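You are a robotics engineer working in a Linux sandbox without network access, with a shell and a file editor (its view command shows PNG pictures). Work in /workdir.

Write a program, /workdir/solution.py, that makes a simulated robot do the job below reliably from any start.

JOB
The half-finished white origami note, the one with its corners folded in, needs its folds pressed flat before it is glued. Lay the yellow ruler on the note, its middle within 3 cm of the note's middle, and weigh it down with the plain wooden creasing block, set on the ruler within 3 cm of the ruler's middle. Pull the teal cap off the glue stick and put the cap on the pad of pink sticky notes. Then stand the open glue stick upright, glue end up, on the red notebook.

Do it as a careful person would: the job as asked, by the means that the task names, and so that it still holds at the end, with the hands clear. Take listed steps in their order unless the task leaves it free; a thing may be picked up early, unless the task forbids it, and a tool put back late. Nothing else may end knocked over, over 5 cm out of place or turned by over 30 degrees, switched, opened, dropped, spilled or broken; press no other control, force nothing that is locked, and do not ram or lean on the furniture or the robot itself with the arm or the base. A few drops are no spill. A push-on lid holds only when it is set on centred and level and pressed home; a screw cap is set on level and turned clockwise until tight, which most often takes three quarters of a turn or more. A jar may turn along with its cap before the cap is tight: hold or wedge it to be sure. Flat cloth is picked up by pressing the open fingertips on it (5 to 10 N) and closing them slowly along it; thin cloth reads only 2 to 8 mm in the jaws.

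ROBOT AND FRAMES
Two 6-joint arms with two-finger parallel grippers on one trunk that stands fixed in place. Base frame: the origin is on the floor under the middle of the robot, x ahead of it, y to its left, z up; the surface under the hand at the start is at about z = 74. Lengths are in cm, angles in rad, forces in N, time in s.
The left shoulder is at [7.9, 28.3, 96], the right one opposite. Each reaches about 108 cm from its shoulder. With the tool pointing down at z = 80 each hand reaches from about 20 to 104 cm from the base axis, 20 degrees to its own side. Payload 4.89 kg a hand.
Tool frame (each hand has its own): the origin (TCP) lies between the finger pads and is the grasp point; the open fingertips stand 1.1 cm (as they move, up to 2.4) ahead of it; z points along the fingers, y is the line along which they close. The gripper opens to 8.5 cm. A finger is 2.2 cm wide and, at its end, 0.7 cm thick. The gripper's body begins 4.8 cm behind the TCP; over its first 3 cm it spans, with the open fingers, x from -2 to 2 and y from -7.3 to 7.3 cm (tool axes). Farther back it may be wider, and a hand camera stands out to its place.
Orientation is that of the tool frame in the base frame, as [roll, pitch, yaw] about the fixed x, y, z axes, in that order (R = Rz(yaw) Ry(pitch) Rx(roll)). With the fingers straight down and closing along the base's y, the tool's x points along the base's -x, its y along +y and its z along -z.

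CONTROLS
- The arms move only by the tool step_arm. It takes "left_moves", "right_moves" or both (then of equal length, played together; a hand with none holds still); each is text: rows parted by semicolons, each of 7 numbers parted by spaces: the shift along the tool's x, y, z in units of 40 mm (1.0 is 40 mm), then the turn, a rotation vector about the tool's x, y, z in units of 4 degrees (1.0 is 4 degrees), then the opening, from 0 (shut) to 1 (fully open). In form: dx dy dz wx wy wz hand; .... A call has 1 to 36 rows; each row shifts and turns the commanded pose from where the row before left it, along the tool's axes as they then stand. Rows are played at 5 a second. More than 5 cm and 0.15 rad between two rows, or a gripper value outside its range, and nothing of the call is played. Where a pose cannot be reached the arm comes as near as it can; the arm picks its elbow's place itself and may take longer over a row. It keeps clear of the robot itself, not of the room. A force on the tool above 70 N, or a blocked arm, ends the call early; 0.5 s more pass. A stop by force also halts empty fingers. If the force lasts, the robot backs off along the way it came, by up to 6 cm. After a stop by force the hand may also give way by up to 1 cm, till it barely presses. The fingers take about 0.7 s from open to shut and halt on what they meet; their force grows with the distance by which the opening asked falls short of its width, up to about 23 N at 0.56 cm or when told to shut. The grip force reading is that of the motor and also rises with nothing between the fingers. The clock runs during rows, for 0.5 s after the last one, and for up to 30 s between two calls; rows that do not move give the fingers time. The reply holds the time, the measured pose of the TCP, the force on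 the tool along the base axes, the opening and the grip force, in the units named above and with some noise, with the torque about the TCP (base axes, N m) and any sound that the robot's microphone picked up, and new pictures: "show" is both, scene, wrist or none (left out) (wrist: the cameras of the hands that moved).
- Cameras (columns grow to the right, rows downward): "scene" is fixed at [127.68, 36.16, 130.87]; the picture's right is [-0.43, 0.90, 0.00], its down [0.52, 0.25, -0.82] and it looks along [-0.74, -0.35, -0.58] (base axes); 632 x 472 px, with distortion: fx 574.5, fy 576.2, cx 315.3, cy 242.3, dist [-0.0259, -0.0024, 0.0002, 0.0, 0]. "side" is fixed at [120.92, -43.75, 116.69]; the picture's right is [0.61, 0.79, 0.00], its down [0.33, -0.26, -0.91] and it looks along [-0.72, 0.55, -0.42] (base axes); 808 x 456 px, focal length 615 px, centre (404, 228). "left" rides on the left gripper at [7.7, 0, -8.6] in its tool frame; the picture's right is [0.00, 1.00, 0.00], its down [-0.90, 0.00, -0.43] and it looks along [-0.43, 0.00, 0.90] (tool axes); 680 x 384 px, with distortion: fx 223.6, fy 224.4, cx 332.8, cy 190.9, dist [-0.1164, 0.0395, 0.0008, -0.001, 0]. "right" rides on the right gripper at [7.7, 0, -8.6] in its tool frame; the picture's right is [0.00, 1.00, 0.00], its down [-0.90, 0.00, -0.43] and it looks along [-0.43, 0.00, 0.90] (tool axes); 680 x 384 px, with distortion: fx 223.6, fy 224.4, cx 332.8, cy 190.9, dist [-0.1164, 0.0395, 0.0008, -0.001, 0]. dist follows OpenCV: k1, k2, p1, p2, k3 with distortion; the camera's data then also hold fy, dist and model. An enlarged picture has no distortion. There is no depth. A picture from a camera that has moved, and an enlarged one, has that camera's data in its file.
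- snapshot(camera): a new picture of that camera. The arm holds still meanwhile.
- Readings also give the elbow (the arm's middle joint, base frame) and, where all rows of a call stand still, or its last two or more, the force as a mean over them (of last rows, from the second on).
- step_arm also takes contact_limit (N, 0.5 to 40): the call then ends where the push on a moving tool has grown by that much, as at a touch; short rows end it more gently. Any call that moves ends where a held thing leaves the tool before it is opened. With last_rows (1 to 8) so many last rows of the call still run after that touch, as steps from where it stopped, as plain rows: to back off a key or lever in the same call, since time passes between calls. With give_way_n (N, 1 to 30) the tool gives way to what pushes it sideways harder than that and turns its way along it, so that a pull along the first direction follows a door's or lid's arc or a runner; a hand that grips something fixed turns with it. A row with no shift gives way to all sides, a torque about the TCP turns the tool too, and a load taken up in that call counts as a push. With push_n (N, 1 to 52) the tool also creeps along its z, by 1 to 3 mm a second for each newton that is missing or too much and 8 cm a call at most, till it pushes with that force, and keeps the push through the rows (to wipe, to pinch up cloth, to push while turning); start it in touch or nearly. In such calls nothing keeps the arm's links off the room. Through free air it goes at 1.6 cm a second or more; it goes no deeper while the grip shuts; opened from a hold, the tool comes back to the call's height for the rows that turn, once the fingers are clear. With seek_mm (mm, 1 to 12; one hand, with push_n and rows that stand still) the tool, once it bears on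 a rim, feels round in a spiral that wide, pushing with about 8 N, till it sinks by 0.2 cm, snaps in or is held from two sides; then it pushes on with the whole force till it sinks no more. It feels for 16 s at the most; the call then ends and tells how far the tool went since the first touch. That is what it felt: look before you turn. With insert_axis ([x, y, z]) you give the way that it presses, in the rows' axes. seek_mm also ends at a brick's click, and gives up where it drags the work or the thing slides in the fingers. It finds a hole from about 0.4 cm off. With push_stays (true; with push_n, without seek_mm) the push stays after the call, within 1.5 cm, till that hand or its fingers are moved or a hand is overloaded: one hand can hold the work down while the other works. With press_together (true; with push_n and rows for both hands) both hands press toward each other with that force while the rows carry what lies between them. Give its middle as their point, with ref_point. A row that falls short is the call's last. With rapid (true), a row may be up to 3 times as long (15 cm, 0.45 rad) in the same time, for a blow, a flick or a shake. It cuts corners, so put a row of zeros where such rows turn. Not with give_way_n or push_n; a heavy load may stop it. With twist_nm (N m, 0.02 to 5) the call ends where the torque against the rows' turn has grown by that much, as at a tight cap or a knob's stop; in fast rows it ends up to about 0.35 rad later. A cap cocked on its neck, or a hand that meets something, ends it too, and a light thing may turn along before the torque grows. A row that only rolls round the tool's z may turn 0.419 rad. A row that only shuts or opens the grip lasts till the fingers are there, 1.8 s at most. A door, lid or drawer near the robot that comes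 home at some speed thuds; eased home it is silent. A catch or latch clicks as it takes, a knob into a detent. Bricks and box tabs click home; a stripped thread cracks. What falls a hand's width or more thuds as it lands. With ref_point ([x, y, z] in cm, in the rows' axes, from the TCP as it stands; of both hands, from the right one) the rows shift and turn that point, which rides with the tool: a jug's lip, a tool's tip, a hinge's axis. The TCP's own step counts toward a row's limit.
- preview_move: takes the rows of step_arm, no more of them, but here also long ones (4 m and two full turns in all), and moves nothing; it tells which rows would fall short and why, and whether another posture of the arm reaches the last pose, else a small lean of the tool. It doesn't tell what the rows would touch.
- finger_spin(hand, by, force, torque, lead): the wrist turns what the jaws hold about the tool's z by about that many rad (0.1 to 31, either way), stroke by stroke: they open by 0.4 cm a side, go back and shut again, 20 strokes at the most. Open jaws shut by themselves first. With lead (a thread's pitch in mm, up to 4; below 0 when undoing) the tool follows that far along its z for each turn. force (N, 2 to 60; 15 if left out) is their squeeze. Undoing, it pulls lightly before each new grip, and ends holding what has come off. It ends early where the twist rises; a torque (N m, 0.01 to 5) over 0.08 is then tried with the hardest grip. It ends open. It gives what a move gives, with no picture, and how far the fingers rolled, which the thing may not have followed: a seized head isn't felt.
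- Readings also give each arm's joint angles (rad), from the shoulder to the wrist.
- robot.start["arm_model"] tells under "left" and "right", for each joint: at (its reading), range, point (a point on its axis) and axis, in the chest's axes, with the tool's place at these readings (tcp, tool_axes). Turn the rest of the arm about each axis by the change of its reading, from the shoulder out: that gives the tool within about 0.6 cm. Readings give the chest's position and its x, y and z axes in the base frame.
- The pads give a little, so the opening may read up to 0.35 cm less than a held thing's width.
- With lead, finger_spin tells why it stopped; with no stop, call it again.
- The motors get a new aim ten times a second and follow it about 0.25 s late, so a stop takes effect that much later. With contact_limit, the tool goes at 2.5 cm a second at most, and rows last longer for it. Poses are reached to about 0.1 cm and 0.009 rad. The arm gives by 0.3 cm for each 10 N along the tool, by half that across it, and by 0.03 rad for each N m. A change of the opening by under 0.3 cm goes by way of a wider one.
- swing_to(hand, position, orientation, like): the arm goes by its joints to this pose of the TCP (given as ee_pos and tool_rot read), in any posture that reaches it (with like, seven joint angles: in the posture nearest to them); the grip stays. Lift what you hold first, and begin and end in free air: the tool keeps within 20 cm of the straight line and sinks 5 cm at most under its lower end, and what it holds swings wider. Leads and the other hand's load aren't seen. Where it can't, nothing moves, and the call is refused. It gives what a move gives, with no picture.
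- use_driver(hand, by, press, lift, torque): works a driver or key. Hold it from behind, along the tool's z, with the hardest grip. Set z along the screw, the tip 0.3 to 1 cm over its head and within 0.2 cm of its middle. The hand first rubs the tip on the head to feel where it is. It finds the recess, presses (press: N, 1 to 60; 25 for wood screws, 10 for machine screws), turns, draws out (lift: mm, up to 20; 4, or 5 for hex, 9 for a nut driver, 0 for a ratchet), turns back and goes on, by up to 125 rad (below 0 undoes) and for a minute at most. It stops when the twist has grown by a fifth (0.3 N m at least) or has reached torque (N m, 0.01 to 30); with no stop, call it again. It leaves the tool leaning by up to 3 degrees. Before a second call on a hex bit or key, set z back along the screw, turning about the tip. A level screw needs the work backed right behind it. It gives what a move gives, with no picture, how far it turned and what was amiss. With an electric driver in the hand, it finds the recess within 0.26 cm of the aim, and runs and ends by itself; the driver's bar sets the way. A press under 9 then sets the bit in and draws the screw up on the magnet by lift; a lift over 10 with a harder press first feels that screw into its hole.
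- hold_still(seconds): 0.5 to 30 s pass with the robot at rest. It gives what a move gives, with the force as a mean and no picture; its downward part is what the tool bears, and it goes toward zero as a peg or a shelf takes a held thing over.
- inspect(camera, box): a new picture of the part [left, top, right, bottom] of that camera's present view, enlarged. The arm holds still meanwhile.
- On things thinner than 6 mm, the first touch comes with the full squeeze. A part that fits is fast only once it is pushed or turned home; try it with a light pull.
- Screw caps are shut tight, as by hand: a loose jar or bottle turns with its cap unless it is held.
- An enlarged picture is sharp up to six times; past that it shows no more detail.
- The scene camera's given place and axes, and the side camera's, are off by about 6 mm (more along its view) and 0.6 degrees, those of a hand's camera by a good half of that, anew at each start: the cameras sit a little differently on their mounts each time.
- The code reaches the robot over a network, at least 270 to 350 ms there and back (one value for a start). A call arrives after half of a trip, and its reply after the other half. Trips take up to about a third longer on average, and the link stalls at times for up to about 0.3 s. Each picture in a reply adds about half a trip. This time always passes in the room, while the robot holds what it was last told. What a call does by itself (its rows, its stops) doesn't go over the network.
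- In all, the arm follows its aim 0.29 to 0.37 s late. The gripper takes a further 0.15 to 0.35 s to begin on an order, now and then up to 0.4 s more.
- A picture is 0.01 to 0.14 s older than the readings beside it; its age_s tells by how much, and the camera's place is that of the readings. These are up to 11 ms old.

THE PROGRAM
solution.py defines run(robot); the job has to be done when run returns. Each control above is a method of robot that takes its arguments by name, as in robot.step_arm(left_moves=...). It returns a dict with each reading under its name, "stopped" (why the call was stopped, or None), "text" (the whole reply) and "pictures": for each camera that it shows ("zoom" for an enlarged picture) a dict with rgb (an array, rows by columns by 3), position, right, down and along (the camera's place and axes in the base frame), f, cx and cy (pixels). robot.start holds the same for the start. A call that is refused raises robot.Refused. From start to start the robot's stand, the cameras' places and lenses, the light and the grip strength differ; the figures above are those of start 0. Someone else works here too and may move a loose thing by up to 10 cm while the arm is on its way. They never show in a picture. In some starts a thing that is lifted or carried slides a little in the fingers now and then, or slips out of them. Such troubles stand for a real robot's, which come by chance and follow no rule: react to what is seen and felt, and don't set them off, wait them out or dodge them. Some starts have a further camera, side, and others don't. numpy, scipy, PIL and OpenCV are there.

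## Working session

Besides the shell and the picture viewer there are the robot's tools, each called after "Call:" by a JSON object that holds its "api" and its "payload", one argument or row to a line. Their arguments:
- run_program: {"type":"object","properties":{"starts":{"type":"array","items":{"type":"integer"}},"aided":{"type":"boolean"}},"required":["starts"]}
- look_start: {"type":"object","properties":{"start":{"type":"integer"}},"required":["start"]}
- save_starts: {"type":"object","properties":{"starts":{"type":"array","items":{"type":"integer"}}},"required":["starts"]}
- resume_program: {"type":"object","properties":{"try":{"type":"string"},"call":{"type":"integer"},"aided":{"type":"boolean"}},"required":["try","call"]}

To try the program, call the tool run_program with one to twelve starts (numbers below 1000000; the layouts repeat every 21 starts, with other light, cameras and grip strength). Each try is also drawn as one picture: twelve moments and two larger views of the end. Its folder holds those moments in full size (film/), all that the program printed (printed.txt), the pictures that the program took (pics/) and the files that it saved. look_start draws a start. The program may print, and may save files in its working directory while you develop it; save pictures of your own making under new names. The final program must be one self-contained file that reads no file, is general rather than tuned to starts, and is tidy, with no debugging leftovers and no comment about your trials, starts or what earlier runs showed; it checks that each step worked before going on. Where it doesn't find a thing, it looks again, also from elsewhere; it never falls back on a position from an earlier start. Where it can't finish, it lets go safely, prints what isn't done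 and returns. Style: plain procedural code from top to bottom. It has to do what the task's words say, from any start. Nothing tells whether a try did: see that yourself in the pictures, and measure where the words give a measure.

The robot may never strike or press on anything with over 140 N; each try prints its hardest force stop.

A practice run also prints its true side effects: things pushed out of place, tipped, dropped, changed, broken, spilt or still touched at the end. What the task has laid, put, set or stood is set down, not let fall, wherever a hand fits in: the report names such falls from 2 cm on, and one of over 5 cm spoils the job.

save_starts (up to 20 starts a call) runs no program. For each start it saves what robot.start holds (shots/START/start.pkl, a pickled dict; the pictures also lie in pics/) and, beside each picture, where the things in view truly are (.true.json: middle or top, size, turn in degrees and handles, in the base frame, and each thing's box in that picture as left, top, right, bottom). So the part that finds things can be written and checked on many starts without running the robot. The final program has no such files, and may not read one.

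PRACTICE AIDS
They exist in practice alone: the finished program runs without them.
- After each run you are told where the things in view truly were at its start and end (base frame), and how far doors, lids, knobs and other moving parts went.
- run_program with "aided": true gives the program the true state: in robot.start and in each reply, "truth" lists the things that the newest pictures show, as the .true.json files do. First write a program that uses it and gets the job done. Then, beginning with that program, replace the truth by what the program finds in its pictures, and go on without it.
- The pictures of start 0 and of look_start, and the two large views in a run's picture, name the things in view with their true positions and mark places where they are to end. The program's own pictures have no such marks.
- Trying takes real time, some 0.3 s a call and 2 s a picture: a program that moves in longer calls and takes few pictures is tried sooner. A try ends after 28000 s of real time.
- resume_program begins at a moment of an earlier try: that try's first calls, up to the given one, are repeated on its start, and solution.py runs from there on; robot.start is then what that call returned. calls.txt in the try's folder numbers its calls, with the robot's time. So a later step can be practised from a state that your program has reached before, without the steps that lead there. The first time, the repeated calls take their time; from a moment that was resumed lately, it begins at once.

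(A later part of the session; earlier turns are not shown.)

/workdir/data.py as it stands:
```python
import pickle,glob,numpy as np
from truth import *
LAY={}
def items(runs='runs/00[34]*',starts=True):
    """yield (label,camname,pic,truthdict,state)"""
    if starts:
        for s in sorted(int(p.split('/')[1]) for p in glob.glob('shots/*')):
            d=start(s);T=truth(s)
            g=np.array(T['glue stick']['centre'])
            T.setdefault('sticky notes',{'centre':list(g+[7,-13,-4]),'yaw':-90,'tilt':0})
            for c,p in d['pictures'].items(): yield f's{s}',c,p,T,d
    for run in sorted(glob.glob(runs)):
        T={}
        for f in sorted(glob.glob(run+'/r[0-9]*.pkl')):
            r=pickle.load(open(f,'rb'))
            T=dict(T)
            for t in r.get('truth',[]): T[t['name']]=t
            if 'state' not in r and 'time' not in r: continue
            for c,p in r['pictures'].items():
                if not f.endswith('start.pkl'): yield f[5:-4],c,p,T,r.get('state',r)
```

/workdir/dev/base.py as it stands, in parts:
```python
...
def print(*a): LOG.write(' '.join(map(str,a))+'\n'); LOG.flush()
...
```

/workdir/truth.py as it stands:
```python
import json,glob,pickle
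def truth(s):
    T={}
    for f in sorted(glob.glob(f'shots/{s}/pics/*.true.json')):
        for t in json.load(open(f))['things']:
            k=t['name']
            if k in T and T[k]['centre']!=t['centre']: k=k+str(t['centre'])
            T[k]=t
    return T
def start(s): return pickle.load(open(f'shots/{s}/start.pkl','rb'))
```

View /workdir/v.png

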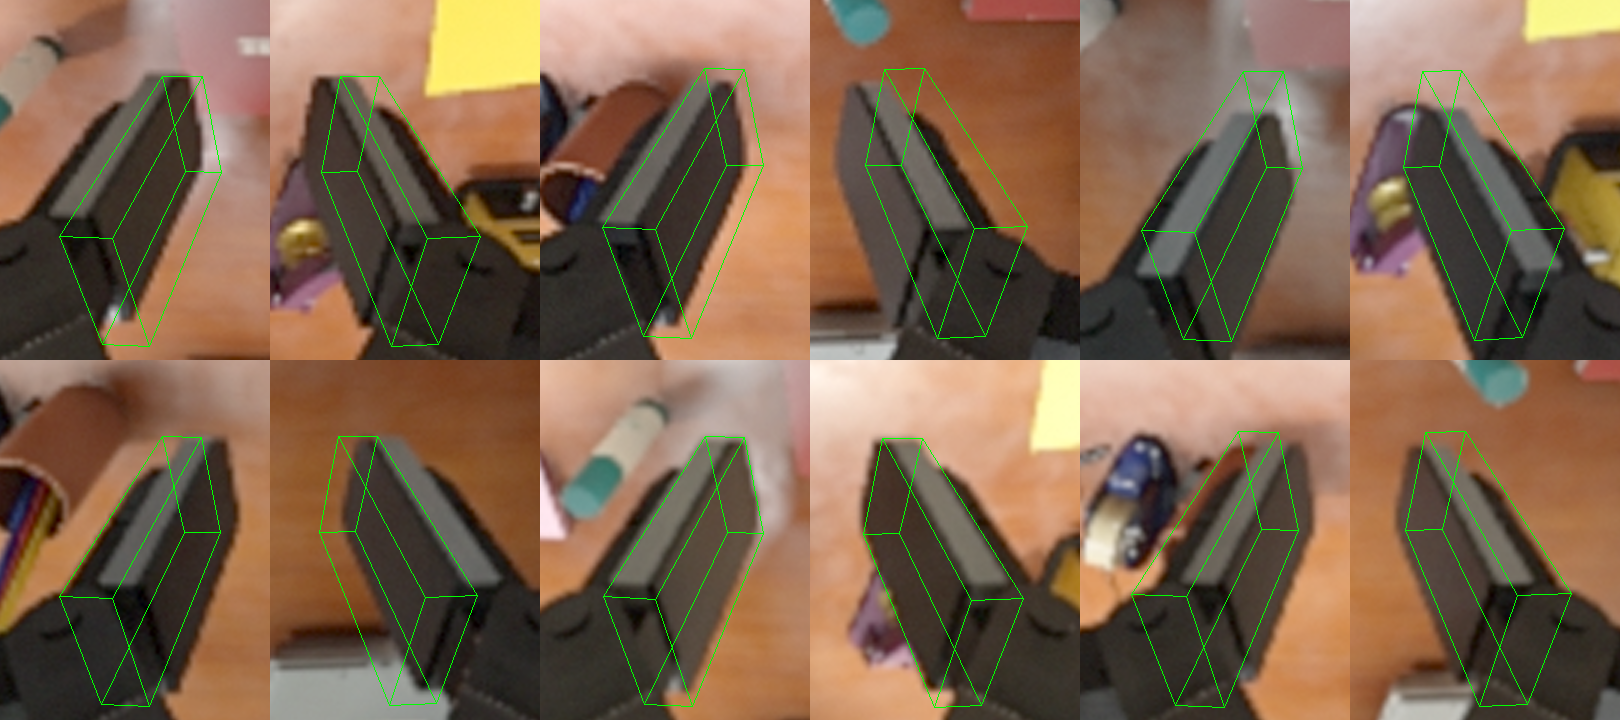

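```bash
cd /workdir; mkdir -p src; cat > src/a_head.py <<'E'
"""Weigh the folded note down with ruler and block, uncap the glue stick, put cap and stick away.

Lengths are in cm and angles in degrees, in the robot's base frame. A place is a dict with
xy, yaw, z (height of the thing's underside) and, for round things, lying.
"""
import itertools

import cv2
import numpy as np
from scipy.optimize import minimize
from scipy.spatial.transform import Rotation

DESK_Z = 74.0
UP = np.array([0.0, 0.0, 1.0])
HANDS = ("left", "right")


def rectangle(length, width):
    return np.array([[-1, -1], [1, -1], [1, 1], [-1, 1]]) * [length / 2, width / 2]


NOTE_OUTLINE = np.array([[-14, -6.6], [14, -6.6], [14, -1], [3.3, 9.6], [-3.3, 9.6], [-14, -1]])

# Flat things: outline about the middle, height, colour, turn after which they look the same,
# and the colours of what may lie on them.
FLAT = {
    "ruler": dict(outline=rectangle(31.2, 3.4), height=0.35, colour="yellow", period=180, under=["wood"]),
    "note": dict(outline=NOTE_OUTLINE, height=0.2, colour="white", period=360, under=["yellow", "wood"]),
    "block": dict(outline=rectangle(8.3, 3.1), height=2.3, colour="wood", period=180, under=[]),
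    "pad": dict(outline=rectangle(7.6, 7.6), height=1.0, colour="pink", period=90, under=["teal"]),
    "notebook": dict(outline=rectangle(21.0, 15.5), height=1.3, colour="red", period=180, under=[]),
}

# Round things: sections (from, to, radius, colour) along the axis, starting at the foot.
RADIUS = 1.25
ROUND = {
    "capped stick": [(0, 1.0, 1.2, "teal"), (1.0, 6.6, RADIUS, "pale"), (6.6, 9.7, RADIUS, "teal")],
    "open stick": [(0, 1.0, 1.2, "teal"), (1.0, 6.6, RADIUS, "pale"), (6.6, 9.0, 1.0, "pale")],
    "cap": [(0, 3.1, RADIUS, "teal")],
}

# Colours: ranges of hue (-90 to 270), saturation and value.
COLOURS = {
    "yellow": ((41, 70), (0.36, 2), (0.12, 2)),
    "wood": ((28, 42), (0.2, 0.66), (0.12, 2)),
    "white": ((-999, 999), (-1, 0.12), (0.5, 2)),
    "pink": ((-80, -2), (0.04, 0.42), (0.3, 2)),
    "red": ((-18, 9.5), (0.16, 2), (0.06, 2)),
    "teal": ((160, 205), (0.16, 2), (0.03, 2)),
    "pale": ((-999, 999), (-1, 0.48), (0.1, 2)),
    "desk": ((8, 36), (0.12, 2), (0.06, 2)),
}

now = {}  # the robot's latest readings
opening = {}  # the opening last asked of each gripper
places = {}  # where each thing was last seen
held = {}  # what each hand holds, and how
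gains = {}  # white balance of each camera
mount_error = {}  # how far each hand camera sits from its stated place, in tool axes
E
cat > src/b_geom.py <<'E'


# ---------------------------------------------------------------- geometry

def heading(yaw):
    return np.array([np.cos(np.radians(yaw)), np.sin(np.radians(yaw)), 0.0])


def bearing(vector):
    return np.degrees(np.arctan2(vector[1], vector[0]))


def wrap(angle, period=360):
    return (angle + period / 2) % period - period / 2


def turned(points, yaw):
    return np.asarray(points) @ np.array([heading(yaw)[:2], heading(yaw + 90)[:2]])


def at(xy, z):
    return np.array([xy[0], xy[1], z], float)


def distance(a, b):
    return float(np.linalg.norm(np.asarray(a)[:2] - np.asarray(b)[:2]))


def corners(xs, ys, zs):
    return np.array(list(itertools.product(xs, ys, zs)), float)


def tool_axes(yaw, tilt=0.0):
    """Fingers pointing down, leant toward `yaw` by `tilt`, closing across `yaw`."""
    z = np.sin(np.radians(tilt)) * heading(yaw) - np.cos(np.radians(tilt)) * UP
    y = heading(yaw + 90)
    return np.column_stack([np.cross(y, z), y, z])


def hand_pose(hand):
    return np.array(now[hand + "_ee_pos"], float), Rotation.from_euler("xyz", now[hand + "_tool_rot"]).as_matrix()


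def tip_reach(width):
    """How far the fingertips stand ahead of the TCP at this opening."""
    return float(np.interp(width, [0, 3.4, 5.0, 5.7, 7.0, 8.5], [2.38, 2.31, 2.1, 1.98, 1.65, 1.1]))


def gripper_parts(width):
    """Convex pieces of the fingers and the palm, in tool axes."""
    half, tip = width / 2, tip_reach(width)
    pad = corners((-1.1, 1.1), (half, half + 1.3), (tip, tip - 3.8))
    links = np.vstack([corners((-1.7, 1.7), (half - 0.2, half + 3.3), (tip - 4.0, tip - 5.0)),
                       corners((-1.9, 1.9), (0.7, 7.0), (-7.6,))])
    palm = corners((-1.3, 1.3), (-3, 3), (-5.4, -8))
    return [pad, pad * [1, -1, 1], links, links * [1, -1, 1], palm]


def body_parts(name, place):
    """Convex pieces (corner points, colour) of a thing at a place."""
    if name in FLAT:
        outline = turned(FLAT[name]["outline"], place["yaw"]) + place["xy"]
        levels = (place["z"], place["z"] + FLAT[name]["height"])
        return [(np.array([at(p, z) for p in outline for z in levels]), FLAT[name]["colour"])]
    foot, axis = foot_and_axis(name, place)
    across = heading(place["yaw"] + 90)
    angles = np.linspace(0, 2 * np.pi, 16, endpoint=False)[:, None]
    ring = np.cos(angles) * across + np.sin(angles) * np.cross(axis, across)
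    return [(np.vstack([foot + start * axis + radius * ring, foot + end * axis + radius * ring]), colour)
            for start, end, radius, colour in ROUND[name]]


def foot_and_axis(name, place):
    if not place["lying"]:
        return at(place["xy"], place["z"]), UP
    axis = heading(place["yaw"])
    return at(place["xy"], place["z"] + RADIUS) - axis * ROUND[name][-1][1] / 2, axis


def depth_inside(name, xy):
    """Distance of a point from the edge of a flat thing: positive inside, negative outside."""
    outline = turned(FLAT[name]["outline"], places[name]["yaw"]) + places[name]["xy"]
    return cv2.pointPolygonTest(outline.astype(np.float32), (float(xy[0]), float(xy[1])), True)


def arm_chain(hand, joints):
    """TCP, tool axes, joint points and joint axes at these joint angles."""
    model = now["arm_model"][hand]
    turn, shift = np.array(now["chest axes"], float).T, np.array(now["chest position"], float)
    points, axes = [], []
    for point, axis, rest, angle in zip(np.array(model["point"]), np.array(model["axis"]), model["at"], joints):
        points.append(turn @ point + shift)
        axes.append(turn @ axis)
        joint = cv2.Rodrigues(axis * (angle - rest))[0]
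        turn, shift = turn @ joint, shift + turn @ (point - joint @ point)
    return turn @ model["tcp"] + shift, turn @ np.array(model["tool_axes"]).T, np.array(points), np.array(axes)
E
cat > src/c_see.py <<'E'


# ---------------------------------------------------------------- seeing

def project(view, points):
    """Pixels of base-frame points; points behind the camera land far outside the picture."""
    local = (np.asarray(points) - view["position"]) @ view["axes"]
    pixels = view["centre"] + view["f"] * local[..., :2] / np.maximum(local[..., 2:], 0.5)
    return np.where(local[..., 2:] > 0.5, pixels, -9999.0).astype(np.float32)


def back_project(view, pixel, z):
    ray = view["axes"] @ np.append((np.asarray(pixel) - view["centre"]) / view["f"], 1)
    if ray[2] > -0.05:
        return None
    return (view["position"] + ray * (z - view["position"][2]) / ray[2])[:2]


def sample(image, pixels):
    grid = np.asarray(pixels, np.float32)
    if grid.ndim == 2:
        return cv2.remap(image, grid[None], None, cv2.INTER_LINEAR)[0]
    return cv2.remap(image, grid, None, cv2.INTER_LINEAR)


def white_balance(rgb):
    """Gains that make the room's grey floor and walls neutral."""
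    pixels = rgb.reshape(-1, 3).astype(np.float32)
    top, low = pixels.max(1), pixels.min(1)
    grey = pixels[(top > 40) & (top < 235) & (low > 0.75 * top)]
    if len(grey) < 2000:
        return np.ones(3, np.float32)
    return np.median(grey.mean(1, keepdims=True) / grey, axis=0)


def make_view(camera, picture):
    """A picture freed of distortion and colour cast, with a mask of what the robot doesn't hide."""
    margin = 20
    height, width = picture["rgb"].shape[:2]
    f, cx, cy = picture["f"], picture["cx"], picture["cy"]
    lens = np.array([[f, 0, cx], [0, picture.get("fy", f), cy], [0, 0, 1]])
    pinhole = np.array([[f, 0, cx + margin], [0, f, cy + margin], [0, 0, 1]])
    maps = cv2.initUndistortRectifyMap(lens, np.array(picture.get("dist", np.zeros(5)), float), None, pinhole,
                                       (width + 2 * margin, height + 2 * margin), cv2.CV_32FC1)
    raw = picture["rgb"].astype(np.float32) / 255
    gain = gains.setdefault(camera, white_balance(picture["rgb"]))
    raw *= 1 + (gain - 1) * np.clip((1 - raw.min(2, keepdims=True)) / 0.1, 0, 1)
    rgb = cv2.GaussianBlur(cv2.remap(raw, *maps, cv2.INTER_LINEAR, borderMode=cv2.BORDER_REPLICATE), (0, 0), 0.7)
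    hsv = cv2.cvtColor(rgb, cv2.COLOR_RGB2HSV)
    hsv[..., 0] = (hsv[..., 0] + 90) % 360 - 90
    view = dict(camera=camera, f=f, centre=pinhole[:2, 2], position=np.array(picture["position"], float),
                axes=np.column_stack([picture["right"], picture["down"], picture["along"]]),
                tone=np.sqrt(rgb), hsv=hsv, colours={},
                free=cv2.remap(np.ones((height, width), np.float32), *maps, cv2.INTER_NEAREST))
    if camera in HANDS:
        view["hand_pose"], view["width"] = hand_pose(camera), now[camera + "_grip_width"]
        view["position"] += view["hand_pose"][1] @ mount_error.get(camera, np.zeros(3))
    mask_robot(view)
    return view


def mask_robot(view):
    for hand in HANDS:
        tcp, axes = hand_pose(hand)
        pieces = [tcp + part @ axes.T for part in gripper_parts(now[hand + "_grip_width"])]
        if hand != view["camera"]:
            pieces.append(tcp + corners((-5.3, 9.8), (-1.5, 1.5), (-8, -12)) @ axes.T)
            joints = np.vstack([arm_chain(hand, now[hand + "_joint angles"])[2][2:], tcp - 13 * axes[:, 2]])
            ball = corners((-4, 4), (-4, 4), (-4, 4))
            for a, b in zip(joints, joints[1:]):
                pieces += [point + ball for point in np.linspace(a, b, 9)]
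        for piece in pieces:
            pixels = project(view, piece)
            if pixels.min() > -9000:
                cv2.fillConvexPoly(view["free"], cv2.convexHull(pixels).astype(np.int32), 0)
    view["free"] = cv2.erode(view["free"], np.ones((5, 5), np.uint8))


def colour_map(view, colour):
    """For each pixel, from 0 to 1, how well it has this colour."""
    if colour not in view["colours"]:
        result = 1.0
        for channel, ((low, high), soft) in enumerate(zip(COLOURS[colour], (5.0, 0.08, 0.06))):
            values = view["hsv"][..., channel]
            result = result * np.clip(np.minimum(values - low, high - values) / soft + 0.5, 0, 1)
        view["colours"][colour] = result
    return view["colours"][colour]


def visible(view, name):
    """For each pixel, how far it can tell anything about this thing."""
    result = view["free"]
    for colour in FLAT.get(name, {}).get("under", []):
        cover = cv2.morphologyEx(colour_map(view, colour), cv2.MORPH_OPEN, np.ones((5, 5), np.uint8))
        result = result * (1 - cover)
    return result


def calibrate(hand, views):
    """Find where the hand's camera really sits, from the outlines of its own fingertips."""
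    steps = np.linspace(0.1, 0.9, 9)[:, None]
    edges = []
    for view in views:
        tcp, axes = view["hand_pose"]
        half, tip = view["width"] / 2, tip_reach(view["width"])
        path = np.array([[1.1, half + 0.72, tip], [1.1, half, tip], [-1.1, half, tip], [-1.1, half, tip - 3.4]])
        for side in (-1, 1):
            for a, b in zip(path * [1, side, 1], path[1:] * [1, side, 1]):
                points = tcp + (a + steps * (b - a)) @ axes.T
                along = np.diff(project(view, points[[0, -1]]), axis=0)[0]
                outward = side * np.array([-along[1], along[0]]) / np.linalg.norm(along)
                edges.append((view, points, outward))

    def contrast(shifts, gap):
        total = -0.1 * len(edges) * (shifts ** 2).sum(1)
        for view, points, outward in edges:
            pixels = project(view, points - (shifts @ view["hand_pose"][1].T)[:, None])
            rise = (sample(view["tone"], pixels + gap * outward) - sample(view["tone"], pixels - gap * outward))[..., 0]
            total = total + (rise / (np.abs(rise) + 0.2)).mean(1)
        return total

    best = np.zeros(3)
    for span, gap in ((1.2, 3.0), (0.3, 1.5), (0.08, 1.5)):
        shifts = best + corners(*[np.linspace(-span, span, 17)] * 3)
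        best = shifts[np.argmax(contrast(shifts, gap))]
    mount_error[hand] = best
    for view in views:
        view["position"] += view["hand_pose"][1] @ best


def outline_contrast(view, name, place, seen, gap):
    """How sharply the picture changes across the outline that the thing would have at this place."""
    total = 0.0
    for points, colour in body_parts(name, place):
        hull = cv2.convexHull(project(view, points))[:, 0]
        sides = np.roll(hull, -1, axis=0) - hull
        lengths = np.linalg.norm(sides, axis=1) + 1e-6
        ends = np.cumsum(lengths)
        marks = (np.arange(240) + 0.5) / 240 * ends[-1]
        side = np.searchsorted(ends, marks)
        pixels = hull[side] + sides[side] * (1 - (ends[side] - marks) / lengths[side])[:, None]
        outward = gap * sides[side][:, ::-1] * [1, -1] / lengths[side, None]
        inner, outer = pixels - outward, pixels + outward
        change = np.linalg.norm(sample(view["tone"], inner) - sample(view["tone"], outer), axis=1)
        match = sample(colour_map(view, colour), inner) - sample(colour_map(view, colour), outer)
        total += np.mean((0.5 * match + change / (change + 0.15)) * sample(seen, inner) * sample(seen, outer))
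    return total


def refine(view, name, place):
    """Shift and turn a rough place till its outline lies on the picture's edges."""
    seen = visible(view, name)
    arm = np.ptp(FLAT[name]["outline"][:, 0]) / 2 if name in FLAT else ROUND[name][-1][1] / 2

    def moved(change):
        return dict(place, xy=place["xy"] + change[:2], yaw=place["yaw"] + np.degrees(change[2] / arm))

    change = np.zeros(3)
    for gap, size in ((3.0, 0.4), (1.5, 0.15)):
        change = minimize(lambda c: 0.01 * c @ c - outline_contrast(view, name, moved(c), seen, gap), change,
                          method="Nelder-Mead", options=dict(xatol=0.02, fatol=1e-3, maxfev=120, initial_simplex=(
                              change + size * np.vstack([np.zeros(3), np.eye(3)])))).x
    return moved(change)


def colour_fit(view, name, place):
    """How well the thing's colours fill its outline and stop there, and how much of it is in sight."""
    parts = sorted(body_parts(name, place), key=lambda part: -np.linalg.norm(part[0].mean(0) - view["position"]))
    hulls = [cv2.convexHull(project(view, points))[:, 0] for points, _ in parts]
    low, high = np.vstack(hulls).min(0), np.vstack(hulls).max(0)
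    if np.abs([low, high]).max() > 9000:
        return 0.0, 0.0
    rim = int(np.clip(view["f"] / np.linalg.norm(at(place["xy"], place["z"]) - view["position"]), 4, 12))
    left, top = np.maximum(low - rim - 1, 0).astype(int)
    right, bottom = np.minimum(high + rim + 2, view["free"].shape[::-1]).astype(int)
    if right <= left or bottom <= top:
        return 0.0, 0.0
    window = np.s_[top:bottom, left:right]
    labels = np.zeros((bottom - top, right - left), np.uint8)
    for label, hull in enumerate(hulls, 1):
        cv2.fillConvexPoly(labels, np.round(hull - [left, top]).astype(np.int32), label)
    seen = visible(view, name)[window]
    brush = cv2.getStructuringElement(cv2.MORPH_ELLIPSE, (2 * rim + 1, 2 * rim + 1))
    fits, weights = [], []
    for label, (_, colour) in enumerate(parts, 1):
        inside = seen * (labels == label)
        around = seen * (labels == 0) * cv2.dilate(np.uint8(labels == label), brush)
        colours = colour_map(view, colour)[window]
        spill = (colours * around).sum() / (around.sum() + 1)
        fits.append((colours * inside).sum() / (inside.sum() + 1) - spill * (0.3 if colour == "pale" else 1))
        weights.append(np.sqrt(inside.sum()) + 1e-6)
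    area = cv2.contourArea(cv2.convexHull(np.vstack(hulls)))
    return float(np.average(fits, weights=weights)), float((seen * (labels > 0)).sum() / (area + 1))


def flat_guesses(view, name, near, z):
    """Best match of a flat thing's outline in a top-down map of its colour."""
    thing, cell = FLAT[name], 0.4
    size = np.linalg.norm(thing["outline"], axis=1).max()
    centre, span = (near["xy"], size + 15) if near else (np.array([75.0, 0.0]), 70)
    ticks = np.arange(-span, span, cell)
    grid = np.dstack(np.meshgrid(centre[0] + ticks, centre[1] + ticks, [z + 0.7 * thing["height"]]))
    pixels = project(view, grid)
    steep = (view["position"][2] - z) / np.linalg.norm(grid - view["position"], axis=2) > 0.1
    seen = sample(visible(view, name), pixels) * steep
    colour = sample(colour_map(view, thing["colour"]), pixels) * seen
    pull = 0.002 * np.linalg.norm(grid[..., :2] - centre, axis=2) if near else 0.0
    half = int(size / cell) + 6
    best_score, best = 0.25, []
    for yaw in np.arange(0, thing["period"], min(10, np.degrees(0.9 / size))):
        inside = np.zeros((2 * half + 1,) * 2, np.float32)
        outline = np.round((turned(thing["outline"], yaw) / cell + half) * 16).astype(np.int32)
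        cv2.fillConvexPoly(inside, outline, 1, shift=4)
        around = cv2.dilate(inside, np.ones((7, 7), np.uint8)) - inside
        hit, sight, spill, rim = (cv2.filter2D(image, -1, kernel / kernel.sum(), borderType=cv2.BORDER_CONSTANT)
                                  for kernel in (inside, around) for image in (colour, seen))
        score = hit / (sight + 0.1) - spill / (rim + 0.02) - pull
        row, column = np.unravel_index(np.argmax(score), score.shape)
        if score[row, column] > best_score:
            best_score, best = score[row, column], [dict(xy=grid[row, column, :2], yaw=yaw, z=z)]
    return best


def round_guesses(view, name, near, z):
    """The likeliest places, standing or lying, that put a teal section on a teal patch of the picture."""
    teal = np.uint8(colour_map(view, "teal") * view["free"] > 0.5)
    _, _, stats, middles = cv2.connectedComponentsWithStats(teal)
    start, end = [section[:2] for section in ROUND[name] if section[3] == "teal"][-1]
    level, length = (start + end) / 2, ROUND[name][-1][1]
    standing, lying = [], []
    for pixel in middles[1:][stats[1:, cv2.CC_STAT_AREA] >= 8]:
        xy = back_project(view, pixel, z + level)
        if xy is not None:
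            standing.append(dict(xy=xy, yaw=0.0, z=z, lying=False))
        xy = back_project(view, pixel, z + RADIUS)
        if xy is not None:
            lying += [dict(xy=xy + (length / 2 - level) * heading(yaw)[:2], yaw=yaw, z=z, lying=True)
                      for yaw in range(0, 360, 15)]
    if near:
        standing.append(dict(xy=near["xy"], yaw=0.0, z=z, lying=False))
    result = []
    for guesses in (standing, lying):
        guesses = [g for g in guesses if distance(g["xy"], near["xy"] if near else (75, 0)) < (15 if near else 70)]
        fits = [colour_fit(view, name, guess) for guess in guesses]
        order = np.argsort([-fit * min(1, 2 * sight) for fit, sight in fits])
        result += [guesses[i] for i in order[:2] if fits[i][0] > 0.2]
    return result


def detect(view, name, near=None, z=DESK_Z):
    """The thing's place in this view (close to `near`, if given), or None."""
    best = None
    for guess in (flat_guesses if name in FLAT else round_guesses)(view, name, near, z):
        place = refine(view, name, guess)
        place["fit"], place["sight"] = colour_fit(view, name, place)
        place["score"] = place["fit"] * min(1, 0.6 + place["sight"] / 2)
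        if place["sight"] > 0.1 and (best is None or place["score"] > best["score"]):
            best = place
    return best
E
cat > evalp.py <<'E'
import sys,time,pickle
exec(open('src/a_head.py').read()+open('src/b_geom.py').read()+open('src/c_see.py').read())
from data import items
np.set_printoptions(precision=2,suppress=True,linewidth=170)
NAME={'ruler':'ruler','note':'folded note','block':'creasing block','pad':'sticky notes','notebook':'notebook','capped stick':'glue stick','open stick':'glue stick','cap':'glue stick cap'}
def true_place(n,T):
    t=T.get(NAME[n])
    if t is None: return None
    if n=='note':
        c=np.array(t['corners']);yaw=bearing(c[1]-c[0])
        return dict(xy=np.array(t['centre'][:2])+.53*heading(yaw+90)[:2],yaw=yaw,z=74.0)
    z=t['foot_top_z'][0] if 'foot_top_z' in t else 74.0
    return dict(xy=np.array(t['centre'][:2],float),yaw=t['yaw']+(90 if n=='notebook' else 0),z=z,lying=45<t['tilt']<135)
def draw(view,name,place,im,col):
    for pts,_ in body_parts(name,place):
        cv2.polylines(im,[np.round(cv2.convexHull(project(view,pts))*16).astype(np.int32)],True,col,1,cv2.LINE_AA,4)
def image(view): return np.ascontiguousarray((np.clip(view['tone'],0,1)**1.5*255*(.5+.5*view['free'][...,None])).astype(np.uint8)[...,::-1])
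def load_run(run):
    """calibrated views of a run"""
    gains.clear();mount_error.clear();now.clear()
    import glob
    st=pickle.load(open(glob.glob(run+'/r*_start.pkl')[0],'rb'));now.update(st)
    cal={h:[make_view(h,st['pictures'][h])] for h in HANDS}
    for c in('scene','side'):
        if c in st['pictures']: make_view(c,st['pictures'][c])
    for lab,c,p,T,s in items(run,starts=False):
        now.update(s);v=make_view(c,p)
        if c in HANDS and c not in mount_error: calibrate(c,cal[c]+[v])
        yield lab,v,T
E
cat > t1.py <<'E'
from evalp import *
import glob
from collections import defaultdict
W={'surveyL':['ruler','block','notebook','capped stick','pad'],'survey':['note','block','pad','capped stick','notebook'],'r_hi':['ruler'],'r_lo':['ruler'],'r_over':['note'],'r_up':['note','ruler'],'b_hi':['block'],'b_lo':['block'],'b_over':['ruler'],'b_up':['ruler','note','block'],'g_top':['capped stick','notebook','pad'],'g_pre':['capped stick'],'c_pre':['capped stick'],'c_over':['pad'],'c_up':['cap','pad'],'n_over':['notebook'],'n_up':['open stick','notebook'],'end':['open stick','notebook']}
res=defaultdict(list)
for run in sorted(glob.glob('runs/004*')):
    for lab,v,T in load_run(run):
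        tag=lab.split('/')[1][5:]
        if v['camera'] not in HANDS: continue
        for n in W.get(tag,[]):
            tp=true_place(n,T)
            if tp is None: continue
            t0=time.time()
            p=detect(v,n,None if 'survey' in tag else dict(xy=tp['xy']+np.random.randn(2)*.5),tp['z'])
            if p is None: res[tag,n].append([np.nan]*6);continue
            dy=wrap(p['yaw']-tp['yaw'],FLAT[n]['period']) if n in FLAT else 90*(p['lying']!=tp['lying'])
            res[tag,n].append([*(p['xy']-tp['xy']),dy,p['fit'],p['sight'],time.time()-t0])
    print(run,mount_error,gains['right'])
for k,r in res.items():
    r=np.array(r);print('%-8s %-12s'%k,'err',np.hypot(r[:,0],r[:,1]),'yaw',np.abs(r[:,2]).max().round(1),'fit',r[:,3],'sight %.2f t %.1f'%(r[:,4].min(),r[:,5].mean()))
E
python3 t1.py
```

```text
runs/004_start1 {'left': array([ 0.04,  0.38, -0.14]), 'right': array([ 0.41,  0.48, -0.27])} [0.95 1.   1.06]
runs/004_start12 {'left': array([0.44, 0.05, 0.49]), 'right': array([-0.03, -0.38,  0.04])} [1.   0.99 1.01]
runs/004_start14 {'left': array([ 0.02,  0.07, -0.03]), 'right': array([ 0.62, -0.07, -0.52])} [0.93 0.99 1.1 ]
runs/004_start18 {'left': array([-0.26,  0.17,  0.08]), 'right': array([0.12, 0.25, 0.32])} [1.01 0.99 1.  ]
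runs/004_start2 {'left': array([-0.23, -0.04,  0.35]), 'right': array([0.49, 0.14, 0.09])} [1.02 1.   0.99]
runs/004_start9 {'left': array([ 0.46, -0.11, -0.74]), 'right': array([0.03, 0.02, 0.29])} [1.01 0.98 1.01]
surveyL  ruler        err [0.27 0.23 0.2  0.15 0.22 0.23] yaw 0.5 fit [0.88 0.89 0.91 0.89 0.88 0.86] sight 1.03 t 2.3
surveyL  block        err [0.52 0.04 0.17 0.37 0.48 0.5 ] yaw 0.4 fit [0.59 0.69 0.64 0.59 0.67 0.7 ] sight 1.05 t 0.8
surveyL  notebook     err [ 0.51  0.21 44.96  0.41 44.73  0.38] yaw 85.3 fit [0.71 0.92 0.58 0.9  0.63 0.9 ] sight 0.99 t 1.8
surveyL  capped stick err [11.05  0.09 10.82 10.55  0.68  0.62] yaw 90.0 fit [0.67 0.63 0.65 0.66 0.62 0.67] sight 1.05 t 0.8
survey   note         err [0.12 0.12 0.1  0.12 0.2  0.26] yaw 0.3 fit [0.66 0.94 0.55 0.95 0.84 0.94] sight 1.01 t 4.3
survey   block        err [0.13 0.32 0.23 0.69 0.35 0.14] yaw 7.7 fit [0.76 0.77 0.86 0.66 0.73 0.84] sight 1.02 t 0.7
survey   pad          err [29.23  0.15 33.88  0.33  0.25  0.44] yaw 38.9 fit [0.31 0.9  0.33 0.89 0.96 0.9 ] sight 1.04 t 0.4
survey   capped stick err [0.35 0.24 0.44 0.28 0.42 0.4 ] yaw 0.0 fit [0.74 0.71 0.7  0.66 0.72 0.71] sight 1.04 t 0.7
survey   notebook     err [0.06 0.19 1.35 0.33 1.4  0.41] yaw 0.8 fit [0.89 0.87 0.87 0.82 0.87 0.86] sight 1.01 t 1.8
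r_hi     ruler        err [0.17 0.14 0.08 0.23 0.16 0.14] yaw 0.5 fit [0.92 0.9  0.92 0.91 0.89 0.89] sight 1.02 t 0.8
r_lo     ruler        err [0.32 1.68 0.76 0.06 1.45 0.63] yaw 0.5 fit [0.92 0.9  0.93 0.92 0.9  0.93] sight 0.59 t 0.9
r_over   note         err [0.1  0.51 0.65 0.39 0.12 0.26] yaw 0.5 fit [0.76 0.9  0.85 0.88 0.82 0.88] sight 0.23 t 1.5
r_up     note         err [0.31 0.27 0.2  0.29 0.21 0.21] yaw 0.6 fit [0.74 0.9  0.83 0.9  0.86 0.92] sight 0.73 t 1.7
r_up     ruler        err [0.51 0.17  nan 0.25 0.41 0.27] yaw nan fit [0.52 0.86  nan 0.85 0.82 0.88] sight nan t nan
b_hi     block        err [0.29 0.21 0.23 0.27 0.21 0.21] yaw 0.6 fit [0.85 0.77 0.83 0.76 0.77 0.83] sight 1.04 t 0.2
b_lo     block        err [0.28 0.09 0.35 0.44 0.36 0.23] yaw 0.5 fit [0.82 0.77 0.82 0.66 0.69 0.78] sight 1.02 t 0.2
b_over   ruler        err [0.74 0.26 1.05 0.18 0.23 0.56] yaw 5.5 fit [0.31 0.81 0.42 0.76 0.79 0.85] sight 0.41 t 0.9
b_up     ruler        err [0.18 0.12 0.27 0.27 0.15 0.49] yaw 0.9 fit [0.48 0.85 0.85 0.8  0.78 0.89] sight 0.74 t 0.9
b_up     note         err [2.71 0.34 0.29 0.31 0.25 0.2 ] yaw 0.5 fit [0.56 0.91 0.81 0.9  0.85 0.91] sight 0.74 t 1.7
b_up     block        err [0.36 0.24 0.26 0.36 0.32 0.44] yaw 2.1 fit [0.68 0.88 0.85 0.85 0.84 0.91] sight 0.90 t 0.1
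g_top    capped stick err [0.11 0.16 7.91 6.89 0.18 0.24] yaw 90.0 fit [0.62 0.6  0.61 0.55 0.62 0.61] sight 1.05 t 0.8
g_top    notebook     err [0.09 0.3  0.32 0.04 0.04 0.11] yaw 0.3 fit [0.9  0.86 0.87 0.88 0.89 0.9 ] sight 0.15 t 0.7
g_top    pad          err [ 8.12  0.24 13.02  0.14  0.2   0.14] yaw 31.1 fit [0.4  0.81 0.31 0.86 0.86 0.85] sight 0.89 t 0.1
g_pre    capped stick err [0.11 0.18 0.17 0.19 0.08 0.23] yaw 0.0 fit [0.73 0.76 0.76 0.7  0.71 0.78] sight 1.03 t 0.9
c_pre    capped stick err [ 0.27 13.79  0.23 14.19 13.59  0.15] yaw 90.0 fit [0.9  0.97 0.91 0.95 0.96 0.9 ] sight 0.43 t 0.9
c_over   pad          err [0.29 0.91 0.33 0.96 0.19 0.31] yaw 0.9 fit [0.74 0.89 0.72 0.89 0.75 0.72] sight 0.98 t 0.1
c_up     cap          err [0.44 0.54 0.5  0.62 0.53 0.37] yaw 90.0 fit [0.87 0.89 0.84 0.87 0.82 0.87] sight 1.05 t 0.3
c_up     pad          err [0.2  0.06 0.21 0.88 0.89 0.29] yaw 0.6 fit [0.62 0.77 0.77 0.85 0.86 0.72] sight 0.87 t 0.1
n_over   notebook     err [0.69 0.71 0.68 0.7  2.14 0.77] yaw 0.8 fit [0.91 0.88 0.92 0.89 0.65 0.76] sight 0.37 t 0.6
n_up     open stick   err [0.1  0.09 0.17 0.06 0.03 0.16] yaw 0.0 fit [0.66 0.7  0.7  0.65 0.65 0.74] sight 1.01 t 0.9
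n_up     notebook     err [0.5  0.65 0.2  0.66 0.59 0.63] yaw 2.7 fit [0.63 0.86 0.85 0.82 0.81 0.76] sight 1.00 t 0.7
end      open stick   err [0.3  0.22 0.21 0.16 0.29 0.26] yaw 0.0 fit [0.7  0.73 0.72 0.74 0.78 0.78] sight 1.04 t 0.3
end      notebook     err [0.45 0.24 0.43 0.26 0.22 0.32] yaw 0.7 fit [0.74 0.87 0.75 0.82 0.74 0.87] sight 1.01 t 0.7
surveyL  pad          err [0.18 0.61] yaw 0.1 fit [0.83 0.81] sight 1.00 t 0.5
```

```bash
cd /workdir; ls; ls src dev runs; wc -l src/* dev/*; cat src/a_head.py src/b_geom.py
```

```text
__pycache__
cam.py
data.py
dev
evalp.py
kin.py
m_left.png
m_right.png
m_scene.png
m_side.png
mont.py
pics
runs
shots
solution.py
src
start0
t1.py
truth.py
v.png
v2.png
dev:
base.py
clear.py
e1.py
e2.py
e3.py

runs:
002_start0
003_start0
004_start1
004_start12
004_start14
004_start18
004_start2
004_start9

src:
a_head.py
b_geom.py
c_see.py
   59 src/a_head.py
   96 src/b_geom.py
  259 src/c_see.py
   43 dev/base.py
   18 dev/clear.py
   48 dev/e1.py
   93 dev/e2.py
   93 dev/e3.py
  709 total
"""Weigh the folded note down with ruler and block, uncap the glue stick, put cap and stick away.

Lengths are in cm and angles in degrees, in the robot's base frame. A place is a dict with
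xy, yaw, z (height of the thing's underside) and, for round things, lying.
"""
import itertools

import cv2
import numpy as np
from scipy.optimize import minimize
from scipy.spatial.transform import Rotation

DESK_Z = 74.0
UP = np.array([0.0, 0.0, 1.0])
HANDS = ("left", "right")


def rectangle(length, width):
    return np.array([[-1, -1], [1, -1], [1, 1], [-1, 1]]) * [length / 2, width / 2]


NOTE_OUTLINE = np.array([[-14, -6.6], [14, -6.6], [14, -1], [3.3, 9.6], [-3.3, 9.6], [-14, -1]])

# Flat things: outline about the middle, height, colour, turn after which they look the same,
# and the colours of what may lie on them.
FLAT = {
    "ruler": dict(outline=rectangle(31.2, 3.4), height=0.35, colour="yellow", period=180, under=["wood"]),
    "note": dict(outline=NOTE_OUTLINE, height=0.2, colour="white", period=360, under=["yellow", "wood"]),
    "block": dict(outline=rectangle(8.3, 3.1), height=2.3, colour="wood", period=180, under=[]),
    "pad": dict(outline=rectangle(7.6, 7.6), height=1.0, colour="pink", period=90, under=["teal"]),
    "notebook": dict(outline=rectangle(21.0, 15.5), height=1.3, colour="red", period=180, under=[]),
}

# Round things: sections (from, to, radius, colour) along the axis, starting at the foot.
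RADIUS = 1.25
ROUND = {
    "capped stick": [(0, 1.0, 1.2, "teal"), (1.0, 6.6, RADIUS, "pale"), (6.6, 9.7, RADIUS, "teal")],
    "open stick": [(0, 1.0, 1.2, "teal"), (1.0, 6.6, RADIUS, "pale"), (6.6, 9.0, 1.0, "pale")],
    "cap": [(0, 3.1, RADIUS, "teal")],
}

# Colours: ranges of hue (-90 to 270), saturation and value.
COLOURS = {
    "yellow": ((41, 70), (0.36, 2), (0.12, 2)),
    "wood": ((28, 42), (0.2, 0.66), (0.12, 2)),
    "white": ((-999, 999), (-1, 0.12), (0.5, 2)),
    "pink": ((-80, -2), (0.04, 0.42), (0.3, 2)),
    "red": ((-18, 9.5), (0.16, 2), (0.06, 2)),
    "teal": ((160, 205), (0.16, 2), (0.03, 2)),
    "pale": ((-999, 999), (-1, 0.48), (0.1, 2)),
    "desk": ((8, 36), (0.12, 2), (0.06, 2)),
}

now = {}  # the robot's latest readings
opening = {}  # the opening last asked of each gripper
places = {}  # where each thing was last seen
held = {}  # what each hand holds, and how
gains = {}  # white balance of each camera
mount_error = {}  # how far each hand camera sits from its stated place, in tool axes


# ---------------------------------------------------------------- geometry

def heading(yaw):
    return np.array([np.cos(np.radians(yaw)), np.sin(np.radians(yaw)), 0.0])


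def bearing(vector):
    return np.degrees(np.arctan2(vector[1], vector[0]))


def wrap(angle, period=360):
    return (angle + period / 2) % period - period / 2


def turned(points, yaw):
    return np.asarray(points) @ np.array([heading(yaw)[:2], heading(yaw + 90)[:2]])


def at(xy, z):
    return np.array([xy[0], xy[1], z], float)


def distance(a, b):
    return float(np.linalg.norm(np.asarray(a)[:2] - np.asarray(b)[:2]))


def corners(xs, ys, zs):
    return np.array(list(itertools.product(xs, ys, zs)), float)


def tool_axes(yaw, tilt=0.0):
    """Fingers pointing down, leant toward `yaw` by `tilt`, closing across `yaw`."""
    z = np.sin(np.radians(tilt)) * heading(yaw) - np.cos(np.radians(tilt)) * UP
    y = heading(yaw + 90)
    return np.column_stack([np.cross(y, z), y, z])


def hand_pose(hand):
    return np.array(now[hand + "_ee_pos"], float), Rotation.from_euler("xyz", now[hand + "_tool_rot"]).as_matrix()


def tip_reach(width):
    """How far the fingertips stand ahead of the TCP at this opening."""
    return float(np.interp(width, [0, 3.4, 5.0, 5.7, 7.0, 8.5], [2.38, 2.31, 2.1, 1.98, 1.65, 1.1]))


def gripper_parts(width):
    """Convex pieces of the fingers and the palm, in tool axes."""
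    half, tip = width / 2, tip_reach(width)
    pad = corners((-1.1, 1.1), (half, half + 1.3), (tip, tip - 3.8))
    links = np.vstack([corners((-1.7, 1.7), (half - 0.2, half + 3.3), (tip - 4.0, tip - 5.0)),
                       corners((-1.9, 1.9), (0.7, 7.0), (-7.6,))])
    palm = corners((-1.3, 1.3), (-3, 3), (-5.4, -8))
    return [pad, pad * [1, -1, 1], links, links * [1, -1, 1], palm]


def body_parts(name, place):
    """Convex pieces (corner points, colour) of a thing at a place."""
    if name in FLAT:
        outline = turned(FLAT[name]["outline"], place["yaw"]) + place["xy"]
        levels = (place["z"], place["z"] + FLAT[name]["height"])
        return [(np.array([at(p, z) for p in outline for z in levels]), FLAT[name]["colour"])]
    foot, axis = foot_and_axis(name, place)
    across = heading(place["yaw"] + 90)
    angles = np.linspace(0, 2 * np.pi, 16, endpoint=False)[:, None]
    ring = np.cos(angles) * across + np.sin(angles) * np.cross(axis, across)
    return [(np.vstack([foot + start * axis + radius * ring, foot + end * axis + radius * ring]), colour)
            for start, end, radius, colour in ROUND[name]]


def foot_and_axis(name, place):
    if not place["lying"]:
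        return at(place["xy"], place["z"]), UP
    axis = heading(place["yaw"])
    return at(place["xy"], place["z"] + RADIUS) - axis * ROUND[name][-1][1] / 2, axis


def depth_inside(name, xy):
    """Distance of a point from the edge of a flat thing: positive inside, negative outside."""
    outline = turned(FLAT[name]["outline"], places[name]["yaw"]) + places[name]["xy"]
    return cv2.pointPolygonTest(outline.astype(np.float32), (float(xy[0]), float(xy[1])), True)


def arm_chain(hand, joints):
    """TCP, tool axes, joint points and joint axes at these joint angles."""
    model = now["arm_model"][hand]
    turn, shift = np.array(now["chest axes"], float).T, np.array(now["chest position"], float)
    points, axes = [], []
    for point, axis, rest, angle in zip(np.array(model["point"]), np.array(model["axis"]), model["at"], joints):
        points.append(turn @ point + shift)
        axes.append(turn @ axis)
        joint = cv2.Rodrigues(axis * (angle - rest))[0]
        turn, shift = turn @ joint, shift + turn @ (point - joint @ point)
    return turn @ model["tcp"] + shift, turn @ np.array(model["tool_axes"]).T, np.array(points), np.array(axes)
```

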